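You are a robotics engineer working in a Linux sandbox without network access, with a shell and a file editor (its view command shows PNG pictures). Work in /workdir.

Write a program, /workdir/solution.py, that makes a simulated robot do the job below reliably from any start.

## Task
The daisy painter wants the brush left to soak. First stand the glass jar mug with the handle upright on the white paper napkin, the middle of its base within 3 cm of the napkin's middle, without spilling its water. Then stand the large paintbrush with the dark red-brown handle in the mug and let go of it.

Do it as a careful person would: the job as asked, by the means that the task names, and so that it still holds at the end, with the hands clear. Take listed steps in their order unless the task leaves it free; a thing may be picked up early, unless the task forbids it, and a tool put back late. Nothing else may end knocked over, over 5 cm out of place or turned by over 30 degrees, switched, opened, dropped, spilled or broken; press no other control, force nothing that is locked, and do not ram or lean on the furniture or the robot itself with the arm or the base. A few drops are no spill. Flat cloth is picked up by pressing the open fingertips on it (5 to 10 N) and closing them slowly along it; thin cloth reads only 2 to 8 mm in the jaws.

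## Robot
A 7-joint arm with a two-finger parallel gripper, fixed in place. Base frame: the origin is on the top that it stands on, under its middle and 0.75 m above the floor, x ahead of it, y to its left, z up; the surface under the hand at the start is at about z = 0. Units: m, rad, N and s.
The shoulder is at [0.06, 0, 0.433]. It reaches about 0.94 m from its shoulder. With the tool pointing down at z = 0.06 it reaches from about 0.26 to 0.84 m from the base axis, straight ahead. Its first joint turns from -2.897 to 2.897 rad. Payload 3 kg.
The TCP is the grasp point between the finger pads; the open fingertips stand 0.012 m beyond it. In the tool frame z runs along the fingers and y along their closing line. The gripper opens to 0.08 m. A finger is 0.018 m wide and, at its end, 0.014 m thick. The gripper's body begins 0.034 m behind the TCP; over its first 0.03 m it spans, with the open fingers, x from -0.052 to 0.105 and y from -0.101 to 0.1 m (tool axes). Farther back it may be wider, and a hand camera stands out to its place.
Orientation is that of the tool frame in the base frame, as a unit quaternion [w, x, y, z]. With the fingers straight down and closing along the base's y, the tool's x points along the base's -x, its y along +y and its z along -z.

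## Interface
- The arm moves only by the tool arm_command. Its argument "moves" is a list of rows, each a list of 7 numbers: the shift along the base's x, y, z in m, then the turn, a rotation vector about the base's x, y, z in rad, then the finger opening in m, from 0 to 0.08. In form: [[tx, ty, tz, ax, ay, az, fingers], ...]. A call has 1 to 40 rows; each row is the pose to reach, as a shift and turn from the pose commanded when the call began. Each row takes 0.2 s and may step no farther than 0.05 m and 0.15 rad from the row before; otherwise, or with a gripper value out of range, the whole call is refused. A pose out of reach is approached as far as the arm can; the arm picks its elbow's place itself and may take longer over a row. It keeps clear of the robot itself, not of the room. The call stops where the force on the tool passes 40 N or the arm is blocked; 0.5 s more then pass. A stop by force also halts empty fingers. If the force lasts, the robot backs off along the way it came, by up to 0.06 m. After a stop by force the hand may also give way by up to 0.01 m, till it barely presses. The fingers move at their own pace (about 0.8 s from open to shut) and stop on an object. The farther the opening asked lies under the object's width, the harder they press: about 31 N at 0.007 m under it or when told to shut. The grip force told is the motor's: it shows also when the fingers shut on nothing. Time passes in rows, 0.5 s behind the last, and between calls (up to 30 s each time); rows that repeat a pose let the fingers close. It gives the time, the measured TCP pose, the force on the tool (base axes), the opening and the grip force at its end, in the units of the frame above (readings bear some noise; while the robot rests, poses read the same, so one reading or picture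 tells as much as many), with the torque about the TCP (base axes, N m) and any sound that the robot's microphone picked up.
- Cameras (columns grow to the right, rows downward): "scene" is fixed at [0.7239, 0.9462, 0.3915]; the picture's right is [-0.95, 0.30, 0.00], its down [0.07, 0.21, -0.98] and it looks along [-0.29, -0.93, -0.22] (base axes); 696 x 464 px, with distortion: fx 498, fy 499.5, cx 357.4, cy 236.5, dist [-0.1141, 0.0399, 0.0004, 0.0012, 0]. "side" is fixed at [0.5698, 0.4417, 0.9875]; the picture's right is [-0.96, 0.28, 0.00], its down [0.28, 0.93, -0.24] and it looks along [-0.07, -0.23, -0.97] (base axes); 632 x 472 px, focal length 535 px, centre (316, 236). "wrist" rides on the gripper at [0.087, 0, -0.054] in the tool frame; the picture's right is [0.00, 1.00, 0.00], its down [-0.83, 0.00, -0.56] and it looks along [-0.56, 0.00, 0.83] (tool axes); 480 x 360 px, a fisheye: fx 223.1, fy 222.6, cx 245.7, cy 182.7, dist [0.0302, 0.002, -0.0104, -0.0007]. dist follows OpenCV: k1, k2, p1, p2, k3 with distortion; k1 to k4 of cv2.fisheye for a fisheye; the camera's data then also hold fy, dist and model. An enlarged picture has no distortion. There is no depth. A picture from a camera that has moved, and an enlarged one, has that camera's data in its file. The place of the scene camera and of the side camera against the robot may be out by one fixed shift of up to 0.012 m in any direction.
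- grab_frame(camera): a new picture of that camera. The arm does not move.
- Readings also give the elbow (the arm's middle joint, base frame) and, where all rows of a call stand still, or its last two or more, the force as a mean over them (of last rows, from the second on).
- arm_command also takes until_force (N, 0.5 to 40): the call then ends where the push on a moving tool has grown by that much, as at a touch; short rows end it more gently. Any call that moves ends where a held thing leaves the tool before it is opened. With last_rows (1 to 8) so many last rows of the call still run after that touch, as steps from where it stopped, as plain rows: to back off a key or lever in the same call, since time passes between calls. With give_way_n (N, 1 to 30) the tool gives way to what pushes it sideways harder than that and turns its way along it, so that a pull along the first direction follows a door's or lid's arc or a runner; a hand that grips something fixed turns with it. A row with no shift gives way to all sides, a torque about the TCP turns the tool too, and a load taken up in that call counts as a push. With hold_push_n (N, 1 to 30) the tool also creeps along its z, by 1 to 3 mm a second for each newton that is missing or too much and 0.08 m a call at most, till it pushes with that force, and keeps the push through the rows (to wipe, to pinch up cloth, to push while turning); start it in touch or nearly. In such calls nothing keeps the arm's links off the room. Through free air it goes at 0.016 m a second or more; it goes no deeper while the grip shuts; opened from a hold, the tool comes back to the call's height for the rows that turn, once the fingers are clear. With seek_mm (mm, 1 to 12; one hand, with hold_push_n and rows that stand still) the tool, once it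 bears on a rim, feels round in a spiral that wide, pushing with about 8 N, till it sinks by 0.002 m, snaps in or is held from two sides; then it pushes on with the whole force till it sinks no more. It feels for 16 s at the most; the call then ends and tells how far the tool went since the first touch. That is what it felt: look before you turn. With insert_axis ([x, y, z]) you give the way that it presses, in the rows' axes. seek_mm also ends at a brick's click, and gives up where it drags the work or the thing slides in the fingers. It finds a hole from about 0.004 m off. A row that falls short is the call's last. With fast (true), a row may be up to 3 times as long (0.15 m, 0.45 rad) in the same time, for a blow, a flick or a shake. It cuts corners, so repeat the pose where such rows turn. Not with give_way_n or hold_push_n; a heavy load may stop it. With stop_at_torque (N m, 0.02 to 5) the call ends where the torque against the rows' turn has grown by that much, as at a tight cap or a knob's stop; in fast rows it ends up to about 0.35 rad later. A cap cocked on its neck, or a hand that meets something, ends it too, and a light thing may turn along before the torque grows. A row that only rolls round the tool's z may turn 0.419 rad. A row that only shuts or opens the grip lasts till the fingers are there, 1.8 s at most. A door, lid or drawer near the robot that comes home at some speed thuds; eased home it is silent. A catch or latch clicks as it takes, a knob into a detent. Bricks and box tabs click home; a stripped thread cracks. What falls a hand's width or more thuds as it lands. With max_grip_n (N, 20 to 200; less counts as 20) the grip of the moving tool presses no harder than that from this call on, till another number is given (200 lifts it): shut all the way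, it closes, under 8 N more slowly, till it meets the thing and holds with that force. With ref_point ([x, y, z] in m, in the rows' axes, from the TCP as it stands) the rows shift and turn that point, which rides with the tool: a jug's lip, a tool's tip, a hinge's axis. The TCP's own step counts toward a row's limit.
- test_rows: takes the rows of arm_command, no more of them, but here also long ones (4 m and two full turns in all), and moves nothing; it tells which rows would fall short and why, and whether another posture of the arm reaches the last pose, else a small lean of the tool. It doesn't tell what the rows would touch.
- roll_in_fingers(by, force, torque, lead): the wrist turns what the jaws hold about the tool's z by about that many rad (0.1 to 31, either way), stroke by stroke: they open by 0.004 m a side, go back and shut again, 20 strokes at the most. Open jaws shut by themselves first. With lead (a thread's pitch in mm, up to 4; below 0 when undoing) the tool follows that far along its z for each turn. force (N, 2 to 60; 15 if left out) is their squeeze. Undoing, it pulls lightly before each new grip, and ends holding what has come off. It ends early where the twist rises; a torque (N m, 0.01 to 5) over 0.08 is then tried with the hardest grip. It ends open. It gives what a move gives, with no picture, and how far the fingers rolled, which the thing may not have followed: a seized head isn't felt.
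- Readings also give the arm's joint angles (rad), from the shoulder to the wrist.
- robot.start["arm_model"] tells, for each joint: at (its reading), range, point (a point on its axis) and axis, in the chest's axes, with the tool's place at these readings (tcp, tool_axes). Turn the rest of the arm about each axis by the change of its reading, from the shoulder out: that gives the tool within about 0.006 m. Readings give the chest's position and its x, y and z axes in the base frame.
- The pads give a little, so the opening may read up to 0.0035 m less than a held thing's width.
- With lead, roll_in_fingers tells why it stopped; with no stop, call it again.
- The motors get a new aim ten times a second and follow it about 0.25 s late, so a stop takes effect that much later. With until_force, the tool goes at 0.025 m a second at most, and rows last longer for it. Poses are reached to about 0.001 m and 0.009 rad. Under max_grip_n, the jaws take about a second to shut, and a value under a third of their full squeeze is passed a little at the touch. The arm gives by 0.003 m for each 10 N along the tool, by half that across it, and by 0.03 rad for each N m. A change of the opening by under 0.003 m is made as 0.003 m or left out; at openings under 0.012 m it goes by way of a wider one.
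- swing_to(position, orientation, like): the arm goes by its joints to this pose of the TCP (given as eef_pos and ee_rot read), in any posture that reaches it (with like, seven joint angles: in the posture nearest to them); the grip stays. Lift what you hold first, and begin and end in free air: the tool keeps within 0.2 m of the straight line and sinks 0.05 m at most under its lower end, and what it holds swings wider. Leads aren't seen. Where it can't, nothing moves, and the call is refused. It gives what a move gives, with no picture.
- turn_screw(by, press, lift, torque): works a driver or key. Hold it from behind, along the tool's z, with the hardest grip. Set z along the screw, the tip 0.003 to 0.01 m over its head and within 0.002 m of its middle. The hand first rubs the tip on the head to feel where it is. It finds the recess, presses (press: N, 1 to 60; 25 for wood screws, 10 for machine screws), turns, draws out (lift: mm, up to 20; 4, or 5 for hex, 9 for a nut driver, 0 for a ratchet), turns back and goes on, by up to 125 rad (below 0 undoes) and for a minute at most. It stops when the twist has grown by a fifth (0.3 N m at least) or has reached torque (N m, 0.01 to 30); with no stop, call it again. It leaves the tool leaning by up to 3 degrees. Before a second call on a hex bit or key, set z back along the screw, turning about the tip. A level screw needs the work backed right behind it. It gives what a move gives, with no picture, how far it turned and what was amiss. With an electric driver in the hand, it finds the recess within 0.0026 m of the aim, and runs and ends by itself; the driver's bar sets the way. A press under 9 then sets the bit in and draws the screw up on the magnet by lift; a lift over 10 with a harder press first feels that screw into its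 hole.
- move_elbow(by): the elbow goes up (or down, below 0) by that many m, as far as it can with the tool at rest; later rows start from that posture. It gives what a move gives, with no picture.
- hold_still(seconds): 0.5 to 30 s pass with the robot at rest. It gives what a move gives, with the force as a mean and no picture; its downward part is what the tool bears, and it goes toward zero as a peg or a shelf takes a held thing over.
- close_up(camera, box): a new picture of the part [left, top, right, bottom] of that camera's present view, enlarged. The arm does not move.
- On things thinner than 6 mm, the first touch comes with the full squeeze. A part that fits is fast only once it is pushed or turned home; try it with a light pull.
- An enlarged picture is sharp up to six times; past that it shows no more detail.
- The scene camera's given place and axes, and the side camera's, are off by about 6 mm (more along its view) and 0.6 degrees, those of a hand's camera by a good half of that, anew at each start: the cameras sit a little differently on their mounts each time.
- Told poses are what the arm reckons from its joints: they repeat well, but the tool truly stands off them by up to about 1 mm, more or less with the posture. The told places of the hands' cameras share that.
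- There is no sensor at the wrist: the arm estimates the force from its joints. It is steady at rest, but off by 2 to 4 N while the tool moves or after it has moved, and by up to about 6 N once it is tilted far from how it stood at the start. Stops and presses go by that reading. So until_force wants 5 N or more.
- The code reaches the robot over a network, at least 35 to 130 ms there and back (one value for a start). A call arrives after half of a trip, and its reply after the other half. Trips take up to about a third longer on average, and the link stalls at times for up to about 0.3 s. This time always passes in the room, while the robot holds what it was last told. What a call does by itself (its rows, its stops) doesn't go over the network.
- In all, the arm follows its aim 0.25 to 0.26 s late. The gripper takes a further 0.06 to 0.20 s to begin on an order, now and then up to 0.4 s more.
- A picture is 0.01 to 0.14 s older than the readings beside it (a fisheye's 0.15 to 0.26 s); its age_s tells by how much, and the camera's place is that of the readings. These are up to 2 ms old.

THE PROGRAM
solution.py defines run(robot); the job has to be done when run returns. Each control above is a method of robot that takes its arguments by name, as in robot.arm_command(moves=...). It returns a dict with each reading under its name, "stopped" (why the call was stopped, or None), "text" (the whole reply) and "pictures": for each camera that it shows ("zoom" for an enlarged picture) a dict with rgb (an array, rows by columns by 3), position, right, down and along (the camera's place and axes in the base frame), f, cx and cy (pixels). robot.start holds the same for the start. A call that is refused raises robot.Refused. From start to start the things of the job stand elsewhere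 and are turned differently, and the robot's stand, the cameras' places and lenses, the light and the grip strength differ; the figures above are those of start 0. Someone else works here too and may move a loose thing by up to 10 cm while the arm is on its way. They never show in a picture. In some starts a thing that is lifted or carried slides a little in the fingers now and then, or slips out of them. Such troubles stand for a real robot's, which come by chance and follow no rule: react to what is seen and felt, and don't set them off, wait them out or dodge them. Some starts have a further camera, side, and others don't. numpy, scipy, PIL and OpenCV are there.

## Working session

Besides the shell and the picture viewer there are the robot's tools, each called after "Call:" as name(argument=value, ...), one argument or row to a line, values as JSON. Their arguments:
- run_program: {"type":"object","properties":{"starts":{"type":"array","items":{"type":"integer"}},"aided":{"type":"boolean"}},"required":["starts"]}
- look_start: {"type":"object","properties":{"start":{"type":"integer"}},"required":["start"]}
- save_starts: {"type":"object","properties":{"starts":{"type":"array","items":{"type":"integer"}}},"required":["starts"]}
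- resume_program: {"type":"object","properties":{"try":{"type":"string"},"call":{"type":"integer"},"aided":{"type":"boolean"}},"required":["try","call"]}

Start 0 reads:
time_s: 0.0
eef_pos: [0.4265, -0.0258, 0.3451]
ee_rot: [-0.002, 0.001, 1.0, 0.0]
contact_force: [0.0, 0.0, 0.0]
wrist_torque: [0.0, 0.0, 0.0]
gripper_width: 0.08
finger_force: 0.0
joint angles: [-0.063, -0.429, -0.009, 2.752, -0.005, 0.822, -0.065]
elbow: [0.003, 0.003, 0.7549]
chest position: [0.0, 0.0001, 0.4329]
chest axes: [[1.0, 0.0002, 0.0], [-0.0002, 1.0, 0.0], [0.0, 0.0, 1.0]]
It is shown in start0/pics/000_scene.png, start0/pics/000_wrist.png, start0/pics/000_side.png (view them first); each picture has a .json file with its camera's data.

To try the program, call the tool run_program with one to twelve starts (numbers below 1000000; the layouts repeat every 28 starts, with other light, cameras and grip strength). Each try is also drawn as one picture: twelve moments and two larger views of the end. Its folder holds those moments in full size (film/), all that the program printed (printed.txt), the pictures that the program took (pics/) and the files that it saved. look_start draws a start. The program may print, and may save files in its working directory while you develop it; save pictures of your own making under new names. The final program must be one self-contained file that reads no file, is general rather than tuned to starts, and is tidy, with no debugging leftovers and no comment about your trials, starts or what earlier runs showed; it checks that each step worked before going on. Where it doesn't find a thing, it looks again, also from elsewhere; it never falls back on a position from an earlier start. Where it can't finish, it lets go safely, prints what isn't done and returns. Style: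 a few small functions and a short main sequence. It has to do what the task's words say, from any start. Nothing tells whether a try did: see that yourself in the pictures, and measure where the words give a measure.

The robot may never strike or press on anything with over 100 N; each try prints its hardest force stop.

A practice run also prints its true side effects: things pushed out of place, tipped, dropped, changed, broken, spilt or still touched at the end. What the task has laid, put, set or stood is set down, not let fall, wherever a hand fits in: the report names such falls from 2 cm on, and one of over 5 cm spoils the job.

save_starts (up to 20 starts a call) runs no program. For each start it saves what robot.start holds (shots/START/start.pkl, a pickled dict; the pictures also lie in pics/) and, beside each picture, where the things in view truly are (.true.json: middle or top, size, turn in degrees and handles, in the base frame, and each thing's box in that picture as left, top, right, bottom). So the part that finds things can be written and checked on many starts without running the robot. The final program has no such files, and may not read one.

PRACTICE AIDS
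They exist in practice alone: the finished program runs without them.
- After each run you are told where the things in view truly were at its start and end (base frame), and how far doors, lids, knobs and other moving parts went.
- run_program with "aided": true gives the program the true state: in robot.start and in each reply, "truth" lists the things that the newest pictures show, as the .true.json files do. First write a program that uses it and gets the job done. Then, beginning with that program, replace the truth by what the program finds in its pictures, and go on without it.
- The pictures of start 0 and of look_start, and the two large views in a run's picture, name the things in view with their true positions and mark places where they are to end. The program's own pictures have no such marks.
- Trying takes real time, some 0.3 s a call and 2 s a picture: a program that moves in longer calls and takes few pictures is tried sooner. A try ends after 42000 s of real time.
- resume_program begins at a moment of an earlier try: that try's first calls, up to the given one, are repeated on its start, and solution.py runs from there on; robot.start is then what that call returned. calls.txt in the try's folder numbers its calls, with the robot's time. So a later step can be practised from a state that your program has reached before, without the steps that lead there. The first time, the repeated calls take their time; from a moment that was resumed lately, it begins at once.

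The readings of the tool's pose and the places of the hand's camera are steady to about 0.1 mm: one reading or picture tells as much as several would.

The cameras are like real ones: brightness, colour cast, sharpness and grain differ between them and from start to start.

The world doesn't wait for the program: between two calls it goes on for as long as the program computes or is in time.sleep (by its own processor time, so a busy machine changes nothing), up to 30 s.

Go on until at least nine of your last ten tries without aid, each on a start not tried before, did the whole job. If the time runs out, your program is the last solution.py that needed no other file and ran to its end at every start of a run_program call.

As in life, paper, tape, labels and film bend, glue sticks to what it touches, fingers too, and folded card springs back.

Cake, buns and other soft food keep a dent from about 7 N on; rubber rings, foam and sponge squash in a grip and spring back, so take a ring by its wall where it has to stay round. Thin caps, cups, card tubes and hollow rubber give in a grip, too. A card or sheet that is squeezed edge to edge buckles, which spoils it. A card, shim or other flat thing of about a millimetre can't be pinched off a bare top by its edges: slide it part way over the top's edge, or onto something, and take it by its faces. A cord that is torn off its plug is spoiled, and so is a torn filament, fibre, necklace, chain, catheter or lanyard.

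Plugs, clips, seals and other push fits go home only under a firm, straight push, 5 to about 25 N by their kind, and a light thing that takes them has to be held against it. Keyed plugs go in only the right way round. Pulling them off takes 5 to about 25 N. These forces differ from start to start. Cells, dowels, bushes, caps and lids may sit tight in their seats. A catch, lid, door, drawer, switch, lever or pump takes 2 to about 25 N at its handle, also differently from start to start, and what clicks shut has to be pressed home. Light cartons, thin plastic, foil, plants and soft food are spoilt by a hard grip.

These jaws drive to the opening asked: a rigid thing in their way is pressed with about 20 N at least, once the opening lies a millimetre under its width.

```bash
cd /workdir && ls -laR . | head -50 && cat start0/pics/*.json; nproc; free -g; python3 -c "import cv2, scipy, numpy, sys; print(cv2.__version__, scipy.__version__, numpy.__version__, sys.version)"; pip list 2>/dev/null
```

```text
.:
total 16
drwxr-xr-x  4 agent agent 4096 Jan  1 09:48 .
drwxr-xr-x 22 root  root  4096 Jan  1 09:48 ..
drwxr-xr-x  2 agent agent 4096 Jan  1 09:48 pics
drwxr-xr-x  3 agent agent 4096 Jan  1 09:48 start0

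./pics:
total 8
drwxr-xr-x 2 agent agent 4096 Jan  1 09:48 .
drwxr-xr-x 4 agent agent 4096 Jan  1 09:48 ..

./start0:
total 12
drwxr-xr-x 3 agent agent 4096 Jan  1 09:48 .
drwxr-xr-x 4 agent agent 4096 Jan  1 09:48 ..
drwxr-xr-x 2 agent agent 4096 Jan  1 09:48 pics

./start0/pics:
total 1120
drwxr-xr-x 2 agent agent   4096 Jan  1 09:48 .
drwxr-xr-x 3 agent agent   4096 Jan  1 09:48 ..
-rw-r--r-- 1 agent agent    276 Jan  1  1970 000_scene.json
-rw-r--r-- 1 agent agent 406237 Jan  1  1970 000_scene.png
-rw-r--r-- 1 agent agent    198 Jan  1  1970 000_side.json
-rw-r--r-- 1 agent agent 459212 Jan  1  1970 000_side.png
-rw-r--r-- 1 agent agent    274 Jan  1  1970 000_wrist.json
-rw-r--r-- 1 agent agent 252588 Jan  1  1970 000_wrist.png
{"position": [0.7239, 0.9462, 0.3915], "right": [-0.9532, 0.3022, 0.0], "down": [0.0662, 0.2087, -0.9757], "along": [-0.2949, -0.9301, -0.2189], "f": 498.0, "cx": 357.4, "cy": 236.5, "fy": 499.5, "dist": [-0.1141, 0.0399, 0.0004, 0.0012, 0], "model": "radial", "age_s": 0.029}{"position": [0.5698, 0.4417, 0.9875], "right": [-0.9586, 0.2847, 0.0], "down": [0.2763, 0.9303, -0.2414], "along": [-0.0687, -0.2314, -0.9704], "f": 534.7, "cx": 316.0, "cy": 236.0, "age_s": 0.026}{"position": [0.3401, -0.0258, 0.3979], "right": [0.0005, 1.0, -0.0004], "down": [0.8286, -0.0002, 0.5598], "along": [0.5598, -0.0006, -0.8286], "f": 223.1, "cx": 245.7, "cy": 182.7, "fy": 222.6, "dist": [0.0302, 0.002, -0.0104, -0.0007], "model": "fisheye", "age_s": 0.182}2
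               total        used        free      shared  buff/cache   available
Mem:               3           0           3           0           0           3
Swap:              0           0           0
4.12.0 1.16.1 2.3.5 3.13.15 (main, Aug  5 2026, 12:25:43) [GCC 15.3.0]
```

View /workdir/start0/pics/000_scene.png

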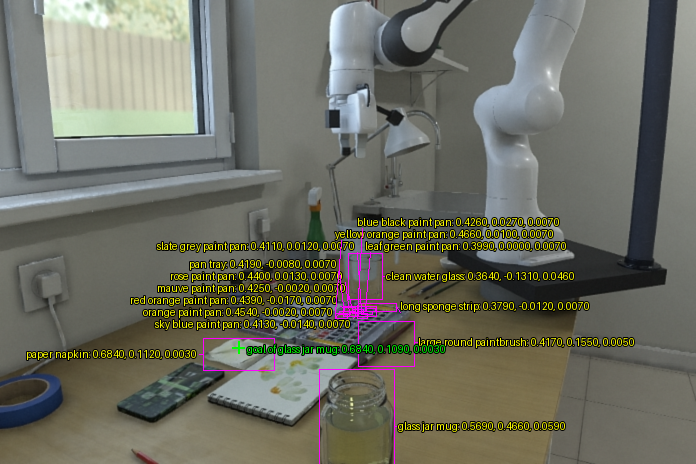

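View /workdir/start0/pics/000_wrist.png

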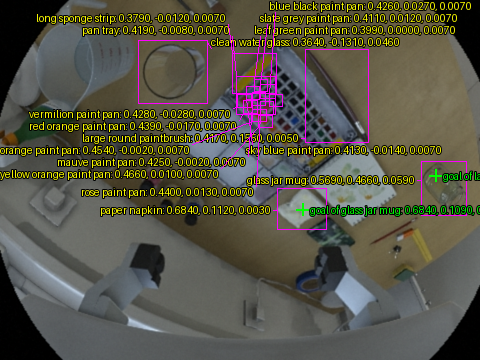

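View /workdir/start0/pics/000_side.png

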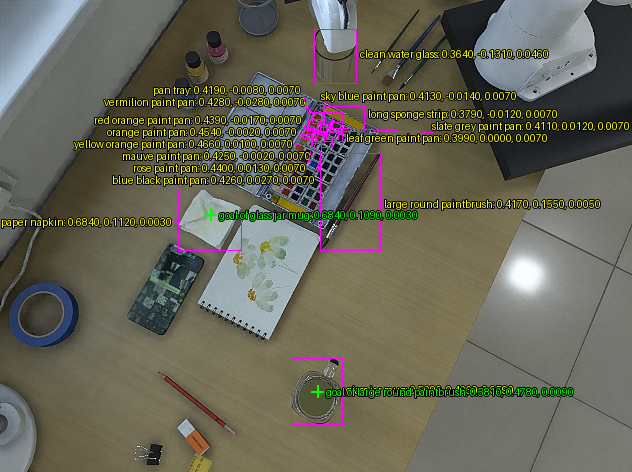

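Call:
save_starts(
  starts=[0,1,2,3,4,5,6,7,8,9,10,11,12,13,14,15,16,17,18,19],
)

```text
shots/0: start.pkl, pics/000_scene.true.json, pics/000_wrist.true.json, pics/000_side.true.json
shots/1: start.pkl, pics/000_scene.true.json, pics/000_wrist.true.json, pics/000_side.true.json
shots/2: start.pkl, pics/000_scene.true.json, pics/000_wrist.true.json, pics/000_side.true.json
shots/3: start.pkl, pics/000_scene.true.json, pics/000_wrist.true.json, pics/000_side.true.json
shots/4: start.pkl, pics/000_scene.true.json, pics/000_wrist.true.json, pics/000_side.true.json
shots/5: start.pkl, pics/000_scene.true.json, pics/000_wrist.true.json, pics/000_side.true.json
shots/6: start.pkl, pics/000_scene.true.json, pics/000_wrist.true.json, pics/000_side.true.json
shots/7: start.pkl, pics/000_scene.true.json, pics/000_wrist.true.json, pics/000_side.true.json
shots/8: start.pkl, pics/000_scene.true.json, pics/000_wrist.true.json, pics/000_side.true.json
shots/9: start.pkl, pics/000_scene.true.json, pics/000_wrist.true.json, pics/000_side.true.json
shots/10: start.pkl, pics/000_scene.true.json, pics/000_wrist.true.json, pics/000_side.true.json
shots/11: start.pkl, pics/000_scene.true.json, pics/000_wrist.true.json, pics/000_side.true.json
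shots/12: start.pkl, pics/000_scene.true.json, pics/000_wrist.true.json, pics/000_side.true.json
shots/13: start.pkl, pics/000_scene.true.json, pics/000_wrist.true.json, pics/000_side.true.json
shots/14: start.pkl, pics/000_scene.true.json, pics/000_wrist.true.json, pics/000_side.true.json
shots/15: start.pkl, pics/000_scene.true.json, pics/000_wrist.true.json, pics/000_side.true.json
shots/16: start.pkl, pics/000_scene.true.json, pics/000_wrist.true.json, pics/000_side.true.json
shots/17: start.pkl, pics/000_scene.true.json, pics/000_wrist.true.json, pics/000_side.true.json
shots/18: start.pkl, pics/000_scene.true.json, pics/000_wrist.true.json, pics/000_side.true.json
shots/19: start.pkl, pics/000_scene.true.json, pics/000_wrist.true.json, pics/000_side.true.json
```

```bash
cd /workdir && ls -R shots/0 && cat shots/0/pics/000_scene.true.json | head -c 5000; echo; python3 -c "
import pickle
d=pickle.load(open('shots/0/start.pkl','rb'))
for k,v in d.items():
    if k=='pictures':
        for c,p in v.items():
            print(c,{kk:(vv if kk!='rgb' else vv.shape) for kk,vv in p.items()})
    else: print(k,v)
"
```

```text
shots/0:
pics
start.pkl

shots/0/pics:
000_scene.json
000_scene.png
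000_scene.true.json
000_side.json
000_side.png
000_side.true.json
000_wrist.json
000_wrist.png
000_wrist.true.json
{"time_s": 0.0, "things": [{"name": "glass jar mug", "centre": [0.569, 0.466, 0.059], "size": [0.109, 0.076, 0.118], "yaw": -135.0, "tilt": 0, "foot_top_z": [0.0, 0.118], "box": [319, 369, 394, 487]}, {"name": "paper napkin", "centre": [0.684, 0.112, 0.003], "corners": [[0.684, 0.048, 0.001], [0.745, 0.11, 0.007], [0.68, 0.175, 0.0], [0.622, 0.106, 0.0]], "top_z": 0.015, "own_corners": [[0.68, 0.175, 0.0], [0.68, 0.175, 0.001], [0.679, 0.17, 0.015], [0.685, 0.17, 0.012]], "lies_open": 0.24, "box": [203, 338, 274, 370]}, {"name": "large round paintbrush", "centre": [0.417, 0.155, 0.005], "size": [0.225, 0.011, 0.011], "yaw": 43.0, "tilt": 1, "foot_top_z": [-0.002, 0.012], "box": [358, 321, 414, 366]}, {"name": "clean water glass", "centre": [0.364, -0.131, 0.046], "size": [0.08, 0.078, 0.092], "yaw": -135.0, "tilt": 0, "foot_top_z": [0.0, 0.092], "box": [348, 253, 382, 299]}, {"name": "vermilion paint pan", "centre": [0.428, -0.028, 0.007], "size": [0.015, 0.018, 0.01], "yaw": -135.0, "tilt": 0, "foot_top_z": [0.003, 0.012]}, {"name": "red orange paint pan", "centre": [0.439, -0.017, 0.007], "size": [0.015, 0.018, 0.01], "yaw": -136.0, "tilt": 0, "foot_top_z": [0.003, 0.012], "box": [344, 307, 355, 311]}, {"name": "sky blue paint pan", "centre": [0.413, -0.014, 0.007], "size": [0.015, 0.018, 0.01], "yaw": -135.0, "tilt": 0, "foot_top_z": [0.003, 0.012], "box": [357, 306, 366, 311]}, {"name": "mauve paint pan", "centre": [0.425, -0.002, 0.007], "size": [0.015, 0.018, 0.01], "yaw": -135.0, "tilt": 0, "foot_top_z": [0.003, 0.012], "box": [352, 309, 363, 313]}, {"name": "orange paint pan", "centre": [0.454, -0.002, 0.007], "size": [0.015, 0.018, 0.01], "yaw": -135.0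, "tilt": 0, "foot_top_z": [0.003, 0.012], "box": [339, 311, 350, 314]}, {"name": "leaf green paint pan", "centre": [0.399, 0.0, 0.007], "size": [0.015, 0.018, 0.01], "yaw": -135.0, "tilt": 0, "foot_top_z": [0.003, 0.012], "box": [365, 308, 375, 311]}, {"name": "rose paint pan", "centre": [0.44, 0.013, 0.007], "size": [0.015, 0.018, 0.01], "yaw": -135.0, "tilt": 0, "foot_top_z": [0.003, 0.012], "box": [349, 312, 358, 316]}, {"name": "slate grey paint pan", "centre": [0.411, 0.012, 0.007], "size": [0.015, 0.018, 0.01], "yaw": -135.0, "tilt": 0, "foot_top_z": [0.003, 0.012], "box": [361, 311, 372, 314]}, {"name": "pan tray", "centre": [0.419, -0.008, 0.007], "size": [0.036, 0.061, 0.01], "yaw": -135.0, "tilt": 0, "foot_top_z": [0.002, 0.011], "box": [343, 306, 376, 316]}, {"name": "yellow orange paint pan", "centre": [0.466, 0.01, 0.007], "size": [0.015, 0.018, 0.01], "yaw": -135.0, "tilt": 0, "foot_top_z": [0.003, 0.012], "box": [335, 313, 347, 318]}, {"name": "blue black paint pan", "centre": [0.426, 0.027, 0.007], "size": [0.015, 0.018, 0.01], "yaw": -135.0, "tilt": 0, "foot_top_z": [0.003, 0.012], "box": [357, 313, 367, 318]}, {"name": "long sponge strip", "centre": [0.379, -0.012, 0.007], "corners": [[0.403, -0.047, 0.007], [0.413, -0.036, 0.007], [0.355, 0.022, 0.007], [0.344, 0.012, 0.007]], "top_z": 0.012, "box": [358, 303, 396, 311]}]}
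stopped None
text time_s: 0.0
eef_pos: [0.4265, -0.0258, 0.3451]
ee_rot: [-0.002, 0.001, 1.0, 0.0]
contact_force: [0.0, 0.0, 0.0]
wrist_torque: [0.0, 0.0, 0.0]
gripper_width: 0.08
finger_force: 0.0
joint angles: [-0.063, -0.429, -0.009, 2.752, -0.005, 0.822, -0.065]
elbow: [0.003, 0.003, 0.7549]
chest position: [0.0, 0.0001, 0.4329]
chest axes: [[1.0, 0.0002, 0.0], [-0.0002, 1.0, 0.0], [0.0, 0.0, 1.0]]
time_s 0.0
eef_pos [0.4265, -0.0258, 0.3451]
ee_rot [-0.002, 0.001, 1.0, 0.0]
contact_force [0.0, 0.0, 0.0]
wrist_torque [0.0, 0.0, 0.0]
gripper_width 0.08
finger_force 0.0
joint angles [-0.063, -0.429, -0.009, 2.752, -0.005, 0.822, -0.065]
elbow [0.003, 0.003, 0.7549]
chest position [0.0, 0.0001, 0.4329]
chest axes [[1.0, 0.0002, 0.0], [-0.0002, 1.0, 0.0], [0.0, 0.0, 1.0]]
scene {'position': array([0.7239, 0.9462, 0.3915]), 'right': array([-0.9532,  0.3022,  0.    ]), 'down': array([ 0.0662,  0.2087, -0.9757]), 'along': array([-0.2949, -0.9301, -0.2189]), 'f': 498.0, 'cx': 357.4, 'cy': 236.5, 'fy': 499.5, 'dist': array([-0.1141,  0.0399,  0.0004,  0.0012,  0.    ]), 'model': 'radial', 'age_s': 0.029, 'rgb': (464, 696, 3)}
wrist {'position': array([ 0.3401, -0.0258,  0.3979]), 'right': array([ 5.e-04,  1.e+00, -4.e-04]), 'down': array([ 8.286e-01, -2.000e-04,  5.598e-01]), 'along': array([ 5.598e-01, -6.000e-04, -8.286e-01]), 'f': 223.1, 'cx': 245.7, 'cy': 182.7, 'fy': 222.6, 'dist': array([ 0.0302,  0.002 , -0.0104, -0.0007]), 'model': 'fisheye', 'age_s': 0.182, 'rgb': (360, 480, 3)}
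side {'position': array([0.5698, 0.4417, 0.9875]), 'right': array([-0.9586,  0.2847,  0.    ]), 'down': array([ 0.2763,  0.9303, -0.2414]), 'along': array([-0.0687, -0.2314, -0.9704]), 'f': 534.7, 'cx': 316.0, 'cy': 236.0, 'age_s': 0.026, 'rgb': (472, 632, 3)}
arm_model {'at': [-0.06231, -0.4297, -0.0089, 2.75273, -0.00541, 0.8217, -0.0644], 'range': [[-2.86234, 2.86234], [-1.72788, 1.72788], [-2.86234, 2.86234], [0.10472, 3.03687], [-2.86234, 2.86234], [-0.57596, 3.12414], [-3.64774, 2.07694]], 'point': [[0.06, 0.0, 0.0], [0.06, 0.0, 0.0], [-0.0714, 0.0082, 0.2873], [0.0034, 0.0028, 0.3217], [0.3394, -0.0201, 0.1196], [0.3394, -0.0201, 0.1196], [0.4269, -0.026, 0.0123]], 'axis': [[0.0, 0.0, 1.0], [0.0622, 0.9981, 0.0], [-0.4158, 0.0259, 0.9091], [0.0703, 0.9975, 0.0037], [0.7286, -0.0488, -0.6832], [0.0666, 0.9978, -0.0003], [-0.0031, -0.0001, -1.0]], 'slides': [False, False, False, False, False, False, False], 'tcp': [0.4265, -0.026, -0.0877], 'tool_axes': [[-1.0, 0.0022, 0.0031], [0.0022, 1.0, -0.0001], [-0.0031, -0.0001, -1.0]]}
```

Call:
save_starts(
  starts=[20,21,22,23,24,25,26,27,28,29,30,31,32,33,34,35,36,37,38,39],
)

```text
shots/20: start.pkl, pics/000_scene.true.json, pics/000_wrist.true.json, pics/000_side.true.json
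shots/21: start.pkl, pics/000_scene.true.json, pics/000_wrist.true.json, pics/000_side.true.json
shots/22: start.pkl, pics/000_scene.true.json, pics/000_wrist.true.json, pics/000_side.true.json
shots/23: start.pkl, pics/000_scene.true.json, pics/000_wrist.true.json, pics/000_side.true.json
shots/24: start.pkl, pics/000_scene.true.json, pics/000_wrist.true.json, pics/000_side.true.json
shots/25: start.pkl, pics/000_scene.true.json, pics/000_wrist.true.json, pics/000_side.true.json
shots/26: start.pkl, pics/000_scene.true.json, pics/000_wrist.true.json, pics/000_side.true.json
shots/27: start.pkl, pics/000_scene.true.json, pics/000_wrist.true.json, pics/000_side.true.json
shots/28: start.pkl, pics/000_scene.true.json, pics/000_wrist.true.json, pics/000_side.true.json
shots/29: start.pkl, pics/000_scene.true.json, pics/000_wrist.true.json, pics/000_side.true.json
shots/30: start.pkl, pics/000_scene.true.json, pics/000_wrist.true.json, pics/000_side.true.json
shots/31: start.pkl, pics/000_scene.true.json, pics/000_wrist.true.json, pics/000_side.true.json
shots/32: start.pkl, pics/000_scene.true.json, pics/000_wrist.true.json, pics/000_side.true.json
shots/33: start.pkl, pics/000_scene.true.json, pics/000_wrist.true.json, pics/000_side.true.json
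shots/34: start.pkl, pics/000_scene.true.json, pics/000_wrist.true.json, pics/000_side.true.json
shots/35: start.pkl, pics/000_scene.true.json, pics/000_wrist.true.json, pics/000_side.true.json
shots/36: start.pkl, pics/000_scene.true.json, pics/000_wrist.true.json, pics/000_side.true.json
shots/37: start.pkl, pics/000_scene.true.json, pics/000_wrist.true.json, pics/000_side.true.json
shots/38: start.pkl, pics/000_scene.true.json, pics/000_wrist.true.json, pics/000_side.true.json
shots/39: start.pkl, pics/000_scene.true.json, pics/000_wrist.true.json, pics/000_side.true.json
```

```bash
cd /workdir && python3 -c "
import pickle,json,glob
for s in range(40):
    try: d=pickle.load(open(f'shots/{s}/start.pkl','rb'))
    except: continue
    T={}
    for f in glob.glob(f'shots/{s}/pics/*.true.json'):
        for t in json.load(open(f))['things']:
            T.setdefault(t['name'],t)
    m=T.get('glass jar mug');n=T.get('paper napkin');b=T.get('large round paintbrush')
    print(s,list(d['pictures']),d['eef_pos'],d['ee_rot'])
    print('   mug',m and (m['centre'],m['size'],m['yaw']),'nap',n and (n['centre'],n['top_z']),'brush',b and (b['centre'],b['size'],b['yaw'],b['tilt'],b['foot_top_z']))
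    print('   ', [k for k in T if 'pan' not in k])
"
```

```text
0 ['scene', 'wrist', 'side'] [0.4265, -0.0258, 0.3451] [-0.002, 0.001, 1.0, 0.0]
   mug ([0.569, 0.466, 0.059], [0.109, 0.076, 0.118], -135.0) nap ([0.684, 0.112, 0.003], 0.015) brush ([0.417, 0.155, 0.005], [0.225, 0.011, 0.011], 43.0, 1, [-0.002, 0.012])
    ['glass jar mug', 'paper napkin', 'large round paintbrush', 'clean water glass', 'long sponge strip']
1 ['scene', 'wrist', 'side'] [0.1848, 0.4087, 0.3448] [0.0, 0.0, 1.0, 0.001]
   mug ([0.409, 0.401, 0.059], [0.109, 0.076, 0.118], -135.0) nap ([0.613, 0.041, 0.003], 0.015) brush ([0.347, 0.084, 0.005], [0.225, 0.011, 0.011], 43.0, 1, [-0.002, 0.012])
    ['glass jar mug', 'paper napkin', 'large round paintbrush']
2 ['scene', 'wrist', 'side'] [0.4769, -0.049, 0.369] [0.001, 0.0, 1.0, 0.0]
   mug ([0.397, 0.067, 0.059], [0.109, 0.076, 0.118], 0.0) nap ([0.437, 0.405, 0.003], 0.015) brush ([0.596, 0.186, 0.005], [0.225, 0.011, 0.011], 178.0, 1, [-0.002, 0.012])
    ['glass jar mug', 'paper napkin', 'large round paintbrush']
3 ['scene', 'wrist', 'side'] [0.3684, -0.1259, 0.4199] [0.0, 0.0, 1.0, 0.001]
   mug ([0.563, 0.408, 0.059], [0.109, 0.076, 0.118], -135.0) nap ([0.684, 0.112, 0.003], 0.015) brush ([0.417, 0.154, 0.005], [0.225, 0.011, 0.011], 43.0, 1, [-0.002, 0.012])
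    ['glass jar mug', 'paper napkin', 'large round paintbrush', 'water jug', 'clean water glass', 'water mister trigger', 'lid', 'brush pot', 'long sponge strip']
4 ['scene', 'wrist', 'side'] [0.4494, -0.1335, 0.3871] [0.0, 0.001, 1.0, 0.0]
   mug ([0.622, 0.041, 0.059], [0.109, 0.076, 0.118], 0.0) nap ([0.437, 0.405, 0.003], 0.015) brush ([0.596, 0.186, 0.005], [0.225, 0.011, 0.011], 178.0, 1, [-0.002, 0.012])
    ['glass jar mug', 'paper napkin', 'large round paintbrush']
5 ['scene', 'wrist', 'side'] [0.3841, 0.3244, 0.4133] [-0.001, 0.0, 1.0, 0.0]
   mug ([0.312, 0.425, 0.059], [0.109, 0.076, 0.118], -135.0) nap ([0.613, 0.112, 0.003], 0.015) brush ([0.347, 0.155, 0.005], [0.225, 0.011, 0.011], 43.0, 1, [-0.002, 0.012])
    ['glass jar mug', 'paper napkin', 'large round paintbrush', 'daisy painting', 'sketchbook']
6 ['scene', 'wrist', 'side'] [0.2238, 0.3897, 0.4288] [0.0, 0.0, 1.0, 0.0]
   mug ([0.487, 0.108, 0.059], [0.109, 0.076, 0.118], 0.0) nap ([0.437, 0.405, 0.003], 0.015) brush ([0.596, 0.186, 0.005], [0.225, 0.011, 0.011], 178.0, 1, [-0.002, 0.012])
    ['glass jar mug', 'paper napkin', 'large round paintbrush', 'desk fan vanes', 'phone', 'desk fan plug']
7 ['scene', 'wrist', 'side'] [0.4664, 0.0291, 0.4088] [0.0, 0.0, 1.0, 0.0]
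   mug ([0.243, 0.355, 0.059], [0.109, 0.076, 0.118], -135.0) nap ([0.684, 0.112, 0.003], 0.015) brush ([0.417, 0.155, 0.005], [0.225, 0.011, 0.011], 43.0, 1, [-0.002, 0.012])
    ['glass jar mug', 'paper napkin', 'large round paintbrush']
8 ['scene', 'wrist', 'side'] [-0.0603, 0.4162, 0.3865] [-0.001, 0.001, 1.0, 0.0]
   mug ([0.351, 0.376, 0.059], [0.109, 0.076, 0.118], 45.0) nap ([0.023, 0.596, 0.003], 0.015) brush ([0.29, 0.553, 0.005], [0.225, 0.011, 0.011], -137.0, 1, [-0.002, 0.012])
    ['glass jar mug', 'paper napkin', 'large round paintbrush', 'phone', 'desk fan vanes', 'daisy painting', 'pencil', 'sketchbook', 'eraser', 'desk fan plug', 'binder clip']
9 ['scene', 'wrist', 'side'] [0.434, 0.109, 0.4327] [0.0, 0.0, 1.0, 0.0]
   mug ([0.654, 0.054, 0.059], [0.109, 0.076, 0.118], 0.0) nap ([0.437, 0.405, 0.003], 0.015) brush ([0.596, 0.186, 0.005], [0.225, 0.011, 0.011], 178.0, 1, [-0.002, 0.012])
    ['glass jar mug', 'paper napkin', 'large round paintbrush']
10 ['scene', 'wrist', 'side'] [0.2996, 0.4058, 0.3706] [0.0, -0.001, 1.0, 0.0]
   mug ([0.239, 0.35, 0.059], [0.109, 0.076, 0.118], -135.0) nap ([0.684, 0.112, 0.003], 0.015) brush ([0.417, 0.155, 0.005], [0.225, 0.011, 0.011], 43.0, 1, [-0.002, 0.012])
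    ['glass jar mug', 'paper napkin', 'large round paintbrush']
11 ['scene', 'wrist', 'side'] [0.2851, 0.2896, 0.3305] [0.0, 0.0, 1.0, 0.0]
   mug ([0.447, -0.053, 0.059], [0.109, 0.076, 0.118], 0.0) nap ([0.387, 0.405, 0.003], 0.015) brush ([0.546, 0.186, 0.005], [0.225, 0.011, 0.011], 178.0, 1, [-0.002, 0.012])
    ['glass jar mug', 'paper napkin', 'large round paintbrush', 'daisy painting', 'sketchbook', 'phone', 'long sponge strip', 'short sponge piece', 'pencil']
12 ['scene', 'wrist', 'side'] [0.4994, -0.1762, 0.3983] [0.001, 0.0, 1.0, -0.001]
   mug ([0.509, 0.043, 0.059], [0.109, 0.076, 0.118], 0.0) nap ([0.337, 0.405, 0.003], 0.015) brush ([0.496, 0.186, 0.005], [0.225, 0.011, 0.011], 178.0, 1, [-0.002, 0.012])
    ['glass jar mug', 'paper napkin', 'large round paintbrush']
13 ['scene', 'wrist', 'side'] [0.1876, 0.4129, 0.3439] [0.0, 0.0, 1.0, 0.0]
   mug ([0.289, 0.313, 0.059], [0.109, 0.076, 0.118], -135.0) nap ([0.613, 0.112, 0.003], 0.015) brush ([0.347, 0.155, 0.005], [0.225, 0.011, 0.011], 43.0, 1, [-0.002, 0.012])
    ['glass jar mug', 'paper napkin', 'large round paintbrush']
14 ['scene', 'wrist', 'side'] [0.4112, -0.0634, 0.3703] [0.0, 0.0, 1.0, 0.0]
   mug ([0.318, 0.442, 0.059], [0.109, 0.076, 0.118], -135.0) nap ([0.684, 0.112, 0.003], 0.015) brush ([0.417, 0.155, 0.005], [0.225, 0.011, 0.011], 43.0, 1, [-0.002, 0.012])
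    ['glass jar mug', 'paper napkin', 'large round paintbrush', 'clean water glass', 'long sponge strip']
15 ['scene', 'wrist', 'side'] [0.4403, 0.1248, 0.3626] [0.0, 0.0, 1.0, 0.0]
   mug ([0.548, 0.055, 0.059], [0.109, 0.076, 0.118], 0.0) nap ([0.387, 0.405, 0.003], 0.015) brush ([0.546, 0.186, 0.005], [0.225, 0.011, 0.011], 178.0, 1, [-0.002, 0.012])
    ['glass jar mug', 'paper napkin', 'large round paintbrush', 'long sponge strip', 'daisy painting', 'sketchbook']
16 ['scene', 'wrist', 'side'] [0.3225, 0.2286, 0.4095] [0.0, 0.0, 1.0, 0.0]
   mug ([0.249, 0.281, 0.059], [0.109, 0.076, 0.118], -135.0) nap ([0.613, 0.041, 0.003], 0.015) brush ([0.347, 0.084, 0.005], [0.225, 0.011, 0.011], 43.0, 1, [-0.002, 0.012])
    ['glass jar mug', 'paper napkin', 'large round paintbrush']
17 ['scene', 'wrist', 'side'] [0.3448, 0.3799, 0.3593] [0.0, 0.0, 1.0, 0.0]
   mug ([0.39, -0.053, 0.059], [0.109, 0.076, 0.118], 0.0) nap ([0.387, 0.405, 0.003], 0.015) brush ([0.546, 0.186, 0.005], [0.225, 0.011, 0.011], 178.0, 1, [-0.002, 0.012])
    ['glass jar mug', 'paper napkin', 'large round paintbrush', 'daisy painting', 'sketchbook', 'phone', 'short sponge piece', 'long sponge strip']
18 ['scene', 'wrist', 'side'] [0.424, 0.1843, 0.422] [0.0, -0.001, 1.0, 0.0]
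   mug ([0.275, 0.22, 0.059], [0.109, 0.076, 0.118], -135.0) nap ([0.613, 0.041, 0.003], 0.015) brush ([0.347, 0.084, 0.005], [0.225, 0.011, 0.011], 43.0, 1, [-0.002, 0.012])
    ['glass jar mug', 'paper napkin', 'large round paintbrush', 'daisy painting', 'long sponge strip', 'sketchbook']
19 ['scene', 'wrist', 'side'] [0.4369, 0.0321, 0.3546] [0.0, 0.0, 1.0, 0.0]
   mug ([0.29, 0.26, 0.059], [0.109, 0.076, 0.118], -135.0) nap ([0.684, 0.112, 0.003], 0.015) brush ([0.417, 0.155, 0.005], [0.225, 0.011, 0.011], 43.0, 1, [-0.002, 0.012])
    ['glass jar mug', 'paper napkin', 'large round paintbrush']
20 ['scene', 'wrist', 'side'] [0.0993, 0.4451, 0.3847] [0.0, -0.001, 1.0, 0.0]
   mug ([0.282, 0.358, 0.059], [0.109, 0.076, 0.118], -135.0) nap ([0.613, 0.112, 0.003], 0.015) brush ([0.347, 0.155, 0.005], [0.225, 0.011, 0.011], 43.0, 1, [-0.002, 0.012])
    ['glass jar mug', 'paper napkin', 'large round paintbrush']
21 ['scene', 'wrist', 'side'] [0.4833, 0.0387, 0.3794] [-0.002, 0.002, 1.0, 0.0]
   mug ([0.589, 0.401, 0.059], [0.109, 0.076, 0.118], -135.0) nap ([0.684, 0.112, 0.003], 0.015) brush ([0.417, 0.155, 0.005], [0.225, 0.011, 0.011], 43.0, 1, [-0.002, 0.012])
    ['glass jar mug', 'paper napkin', 'large round paintbrush']
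22 ['scene', 'wrist', 'side'] [0.3026, 0.4032, 0.4088] [0.0, 0.0, 1.0, 0.0]
   mug ([0.56, 0.38, 0.059], [0.109, 0.076, 0.118], -135.0) nap ([0.684, 0.112, 0.003], 0.015) brush ([0.417, 0.155, 0.005], [0.225, 0.011, 0.011], 43.0, 1, [-0.002, 0.012])
    ['glass jar mug', 'paper napkin', 'large round paintbrush']
23 ['scene', 'wrist', 'side'] [0.4729, 0.0406, 0.4253] [0.0, 0.0, 1.0, 0.001]
   mug ([0.298, 0.386, 0.059], [0.109, 0.076, 0.118], -135.0) nap ([0.684, 0.112, 0.003], 0.015) brush ([0.417, 0.155, 0.005], [0.225, 0.011, 0.011], 43.0, 1, [-0.002, 0.012])
    ['glass jar mug', 'paper napkin', 'large round paintbrush']
24 ['scene', 'wrist', 'side'] [0.4848, 0.025, 0.352] [0.001, -0.001, 1.0, 0.0]
   mug ([0.317, 0.402, 0.059], [0.109, 0.076, 0.118], -135.0) nap ([0.613, 0.112, 0.003], 0.015) brush ([0.347, 0.155, 0.005], [0.225, 0.011, 0.011], 43.0, 1, [-0.002, 0.012])
    ['glass jar mug', 'paper napkin', 'large round paintbrush', 'lid']
25 ['scene', 'wrist', 'side'] [0.5066, 0.238, 0.33] [0.0, 0.0, 1.0, 0.0]
   mug ([0.572, 0.392, 0.059], [0.109, 0.076, 0.118], -135.0) nap ([0.684, 0.112, 0.003], 0.015) brush ([0.417, 0.154, 0.005], [0.225, 0.011, 0.011], 43.0, 1, [-0.002, 0.012])
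    ['glass jar mug', 'paper napkin', 'large round paintbrush', 'long sponge strip', 'daisy painting', 'sketchbook', 'short sponge piece']
26 ['scene', 'wrist', 'side'] [0.5209, 0.0085, 0.4249] [0.0, 0.0, 1.0, 0.0]
   mug ([0.373, 0.305, 0.059], [0.109, 0.076, 0.118], -135.0) nap ([0.613, 0.041, 0.003], 0.015) brush ([0.347, 0.084, 0.005], [0.225, 0.011, 0.011], 43.0, 1, [-0.002, 0.012])
    ['glass jar mug', 'paper napkin', 'large round paintbrush', 'short sponge piece', 'long sponge strip', 'lid']
27 ['scene', 'wrist', 'side'] [0.2597, 0.3131, 0.3563] [0.0, -0.002, 1.0, 0.0]
   mug ([0.517, 0.539, 0.059], [0.109, 0.076, 0.118], -135.0) nap ([0.684, 0.112, 0.003], 0.015) brush ([0.417, 0.155, 0.005], [0.225, 0.011, 0.011], 43.0, 1, [-0.002, 0.012])
    ['glass jar mug', 'paper napkin', 'large round paintbrush']
28 ['scene', 'wrist', 'side'] [0.4715, 0.2086, 0.3599] [0.001, 0.0, 1.0, 0.0]
   mug ([0.57, 0.466, 0.059], [0.109, 0.076, 0.118], -135.0) nap ([0.684, 0.112, 0.003], 0.015) brush ([0.417, 0.154, 0.005], [0.225, 0.011, 0.011], 43.0, 1, [-0.002, 0.012])
    ['glass jar mug', 'paper napkin', 'large round paintbrush', 'long sponge strip']
29 ['scene', 'wrist', 'side'] [0.3042, 0.3782, 0.3374] [0.0, 0.0, 1.0, 0.0]
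   mug ([0.409, 0.401, 0.059], [0.109, 0.076, 0.118], -135.0) nap ([0.613, 0.041, 0.003], 0.015) brush ([0.347, 0.084, 0.005], [0.225, 0.011, 0.011], 43.0, 1, [-0.002, 0.012])
    ['glass jar mug', 'paper napkin', 'large round paintbrush']
30 ['scene', 'wrist', 'side'] [0.4829, -0.0261, 0.4181] [0.0, 0.0, 1.0, 0.0]
   mug ([0.397, 0.067, 0.059], [0.109, 0.076, 0.118], 0.0) nap ([0.437, 0.405, 0.003], 0.015) brush ([0.596, 0.186, 0.005], [0.225, 0.011, 0.011], 178.0, 1, [-0.002, 0.012])
    ['glass jar mug', 'paper napkin', 'large round paintbrush']
31 ['scene', 'wrist', 'side'] [0.4154, -0.0757, 0.4289] [0.0, -0.002, 1.0, 0.001]
   mug ([0.563, 0.408, 0.059], [0.109, 0.076, 0.118], -135.0) nap ([0.684, 0.112, 0.003], 0.015) brush ([0.417, 0.155, 0.005], [0.225, 0.011, 0.011], 43.0, 1, [-0.002, 0.012])
    ['glass jar mug', 'paper napkin', 'large round paintbrush', 'clean water glass', 'water jug', 'lid', 'long sponge strip']
32 ['scene', 'wrist', 'side'] [0.5126, -0.0016, 0.3563] [0.0, 0.0, 1.0, 0.0]
   mug ([0.622, 0.041, 0.059], [0.109, 0.076, 0.118], 0.0) nap ([0.437, 0.405, 0.003], 0.015) brush ([0.596, 0.186, 0.005], [0.225, 0.011, 0.011], 178.0, 1, [-0.002, 0.012])
    ['glass jar mug', 'paper napkin', 'large round paintbrush', 'long sponge strip']
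33 ['scene', 'wrist', 'side'] [0.3348, 0.2781, 0.3854] [0.0, 0.001, 1.0, 0.0]
   mug ([0.312, 0.425, 0.059], [0.109, 0.076, 0.118], -135.0) nap ([0.613, 0.112, 0.003], 0.015) brush ([0.347, 0.155, 0.005], [0.225, 0.011, 0.011], 43.0, 1, [-0.002, 0.012])
    ['glass jar mug', 'paper napkin', 'large round paintbrush', 'long sponge strip']
34 ['scene', 'wrist', 'side'] [0.4751, -0.1466, 0.3565] [0.0, 0.001, 1.0, -0.001]
   mug ([0.487, 0.108, 0.059], [0.109, 0.076, 0.118], 0.0) nap ([0.437, 0.405, 0.003], 0.015) brush ([0.596, 0.186, 0.005], [0.225, 0.011, 0.011], 178.0, 1, [-0.002, 0.012])
    ['glass jar mug', 'paper napkin', 'large round paintbrush']
35 ['scene', 'wrist', 'side'] [0.2882, 0.3627, 0.3716] [0.0, -0.001, 1.0, 0.0]
   mug ([0.243, 0.355, 0.059], [0.109, 0.076, 0.118], -135.0) nap ([0.684, 0.112, 0.003], 0.015) brush ([0.417, 0.155, 0.005], [0.225, 0.011, 0.011], 43.0, 1, [-0.002, 0.012])
    ['glass jar mug', 'paper napkin', 'large round paintbrush']
36 ['scene', 'wrist', 'side'] [0.2644, 0.4063, 0.3557] [0.0, 0.0, 1.0, 0.001]
   mug ([0.351, 0.376, 0.059], [0.109, 0.076, 0.118], 45.0) nap ([0.023, 0.596, 0.003], 0.015) brush ([0.29, 0.553, 0.005], [0.225, 0.011, 0.011], -137.0, 1, [-0.002, 0.012])
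    ['glass jar mug', 'paper napkin', 'large round paintbrush', 'long sponge strip', 'daisy painting', 'sketchbook']
37 ['scene', 'wrist', 'side'] [0.4555, -0.1761, 0.3815] [0.0, 0.001, 1.0, 0.0]
   mug ([0.654, 0.054, 0.059], [0.109, 0.076, 0.118], 0.0) nap ([0.437, 0.405, 0.003], 0.015) brush ([0.596, 0.186, 0.005], [0.225, 0.011, 0.011], 178.0, 1, [-0.002, 0.012])
    ['glass jar mug', 'paper napkin', 'large round paintbrush']
38 ['scene', 'wrist', 'side'] [0.1902, 0.468, 0.3389] [0.0, 0.0, 1.0, 0.0]
   mug ([0.239, 0.35, 0.059], [0.109, 0.076, 0.118], -135.0) nap ([0.684, 0.112, 0.003], 0.015) brush ([0.417, 0.154, 0.005], [0.225, 0.011, 0.011], 43.0, 1, [-0.002, 0.012])
    ['glass jar mug', 'paper napkin', 'large round paintbrush']
39 ['scene', 'wrist', 'side'] [0.4257, 0.237, 0.3686] [0.0, 0.0, 1.0, 0.001]
   mug ([0.447, -0.053, 0.059], [0.109, 0.076, 0.118], 0.0) nap ([0.387, 0.405, 0.003], 0.015) brush ([0.546, 0.186, 0.005], [0.225, 0.011, 0.011], 178.0, 1, [-0.002, 0.012])
    ['glass jar mug', 'paper napkin', 'large round paintbrush', 'long sponge strip', 'daisy painting', 'sketchbook', 'short sponge piece']
```

```bash
cd /workdir && mkdir -p dev && cat > dev/mont.py <<'E'
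import pickle,sys,cv2,numpy as np
cam=sys.argv[1]; ss=[int(x) for x in sys.argv[3].split(',')]; cols=int(sys.argv[2]); sc=float(sys.argv[4])
ims=[]
for s in ss:
    d=pickle.load(open(f'shots/{s}/start.pkl','rb'))
    im=d['pictures'][cam]['rgb'][:,:,::-1].copy()
    W,H={'wrist':(480,360),'scene':(696,464),'side':(632,472)}[cam]
    im=cv2.resize(im,(int(W*sc),int(H*sc)),interpolation=cv2.INTER_CUBIC)
    cv2.putText(im,str(s),(5,20),0,0.7,(0,255,255),2)
    ims.append(im)
while len(ims)%cols: ims.append(ims[0]*0)
cv2.imwrite('dev/m.png',np.vstack([np.hstack(ims[i:i+cols]) for i in range(0,len(ims),cols)]))
E
python3 dev/mont.py side 3 0,1,2,3,4,5,6,7,8 1; cp dev/m.png dev/m1.png;python3 dev/mont.py wrist 4 0,1,2,3,4,5,6,7,8,9,10,11 1; cp dev/m.png dev/m2.png; python3 dev/mont.py scene 3 0,1,2,3,4,5,6,7,8 0.9; cp dev/m.png dev/m3.png
python3 -c "
import pickle
for s in range(0,40,3):
    d=pickle.load(open(f'shots/{s}/start.pkl','rb'))
    for c,p in d['pictures'].items(): print(s,c,p['rgb'].shape,p['position'],p['f'],p.get('model'),p['along'])
"
```

```text
0 scene (464, 696, 3) [0.7239 0.9462 0.3915] 498.0 radial [-0.2949 -0.9301 -0.2189]
0 wrist (360, 480, 3) [ 0.3401 -0.0258  0.3979] 223.1 fisheye [ 5.598e-01 -6.000e-04 -8.286e-01]
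0 side (472, 632, 3) [0.5698 0.4417 0.9875] 534.7 None [-0.0687 -0.2314 -0.9704]
3 scene (464, 696, 3) [-0.1895  0.6073  0.3388] 551.2 radial [ 0.83   -0.5372 -0.15  ]
3 wrist (360, 480, 3) [ 0.282  -0.126   0.4725] 223.1 fisheye [ 5.625e-01  3.000e-04 -8.267e-01]
3 side (472, 632, 3) [0.508  0.2921 1.0182] 542.2 None [-7.000e-04 -1.242e-01 -9.923e-01]
6 scene (464, 696, 3) [1.2187 0.1137 0.4294] 469.1 radial [-0.94    0.1172 -0.3206]
6 wrist (360, 480, 3) [0.1373 0.3897 0.4817] 223.1 fisheye [ 0.5624  0.0009 -0.8268]
6 side (472, 632, 3) [0.6361 0.0324 0.9777] 475.3 None [-0.3419  0.1884 -0.9206]
9 scene (464, 696, 3) [ 0.4348 -0.5287  0.4812] 564.6 radial [ 0.0533  0.9388 -0.3402]
9 wrist (360, 480, 3) [0.3474 0.1093 0.4852] 223.1 fisheye [ 0.5631  0.001  -0.8264]
9 side (472, 632, 3) [0.7509 0.22   0.9294] 561.8 None [-0.3677 -0.0345 -0.9293]
12 scene (464, 696, 3) [1.1388 0.0355 0.382 ] 470.5 radial [-0.9676  0.054  -0.2466]
12 wrist (360, 480, 3) [ 0.4127 -0.1763  0.4506] 223.1 fisheye [ 0.5632 -0.0027 -0.8263]
12 side (472, 632, 3) [0.2243 0.0912 1.0141] 648.4 None [ 0.1228  0.0967 -0.9877]
15 scene (464, 696, 3) [ 0.7725 -0.4342  0.4776] 544.2 radial [-0.4951  0.7944 -0.3519]
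15 wrist (360, 480, 3) [0.3537 0.1249 0.4152] 223.1 fisheye [ 0.5613 -0.0009 -0.8276]
15 side (472, 632, 3) [0.5218 0.1456 1.3316] 648.4 None [-0.1341  0.0253 -0.9906]
18 scene (464, 696, 3) [1.1112 0.7766 0.6861] 567.1 radial [-0.66   -0.6121 -0.4356]
18 wrist (360, 480, 3) [0.3374 0.1842 0.4746] 223.1 fisheye [ 0.5614  0.0015 -0.8275]
18 side (472, 632, 3) [ 0.3585 -0.0598  1.0232] 648.4 None [-0.0131  0.1853 -0.9826]
21 scene (464, 696, 3) [1.1908 0.3115 0.5349] 512.2 radial [-0.887  -0.0829 -0.4542]
21 wrist (360, 480, 3) [0.397  0.0389 0.4321] 223.1 fisheye [ 0.5597 -0.0013 -0.8288]
21 side (472, 632, 3) [0.2961 0.2549 0.9785] 526.4 None [ 0.2222 -0.0135 -0.9749]
24 scene (464, 696, 3) [0.5919 0.8811 0.4343] 543.7 radial [-0.3075 -0.9107 -0.2757]
24 wrist (360, 480, 3) [0.398  0.0246 0.4042] 223.1 fisheye [ 0.563   0.0009 -0.8264]
24 side (472, 632, 3) [0.528  0.3579 0.9735] 648.4 None [-0.2344 -0.2433 -0.9412]
27 scene (464, 696, 3) [0.0845 0.9262 0.4774] 551.7 radial [ 0.4586 -0.819  -0.3449]
27 wrist (360, 480, 3) [0.1733 0.3129 0.409 ] 223.1 fisheye [ 0.5635  0.001  -0.8261]
27 side (472, 632, 3) [ 0.6586 -0.0424  0.9867] 536.5 None [-0.2732  0.3346 -0.9019]
30 scene (464, 696, 3) [ 1.1181 -0.2416  0.3858] 525.0 radial [-0.8506  0.4548 -0.2639]
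30 wrist (360, 480, 3) [ 0.3961 -0.0259  0.4708] 223.1 fisheye [ 5.634e-01 -2.000e-04 -8.262e-01]
30 side (472, 632, 3) [0.2126 0.1729 1.0235] 648.4 None [ 0.1961 -0.0036 -0.9806]
33 scene (464, 696, 3) [0.3753 0.904  0.537 ] 548.9 radial [-0.0531 -0.8816 -0.4691]
33 wrist (360, 480, 3) [0.248  0.2783 0.4383] 223.1 fisheye [ 0.5613 -0.0011 -0.8276]
33 side (472, 632, 3) [0.4868 0.3734 0.9842] 637.9 None [-0.1479 -0.2002 -0.9685]
36 scene (464, 696, 3) [ 0.5421 -0.2025  0.5073] 567.1 radial [-0.4737  0.7951 -0.3788]
36 wrist (360, 480, 3) [0.1776 0.4064 0.4079] 223.1 fisheye [ 0.5623  0.0011 -0.827 ]
36 side (472, 632, 3) [0.4006 0.6814 0.9446] 528.3 None [-0.27   -0.2937 -0.917 ]
39 scene (464, 696, 3) [1.5195 0.0542 0.5555] 567.1 radial [-0.9435  0.076  -0.3227]
39 wrist (360, 480, 3) [0.3389 0.2368 0.4213] 223.1 fisheye [ 0.5616  0.0021 -0.8275]
39 side (472, 632, 3) [0.5762 0.2741 1.0116] 482.8 None [-0.2953 -0.167  -0.9407]
```

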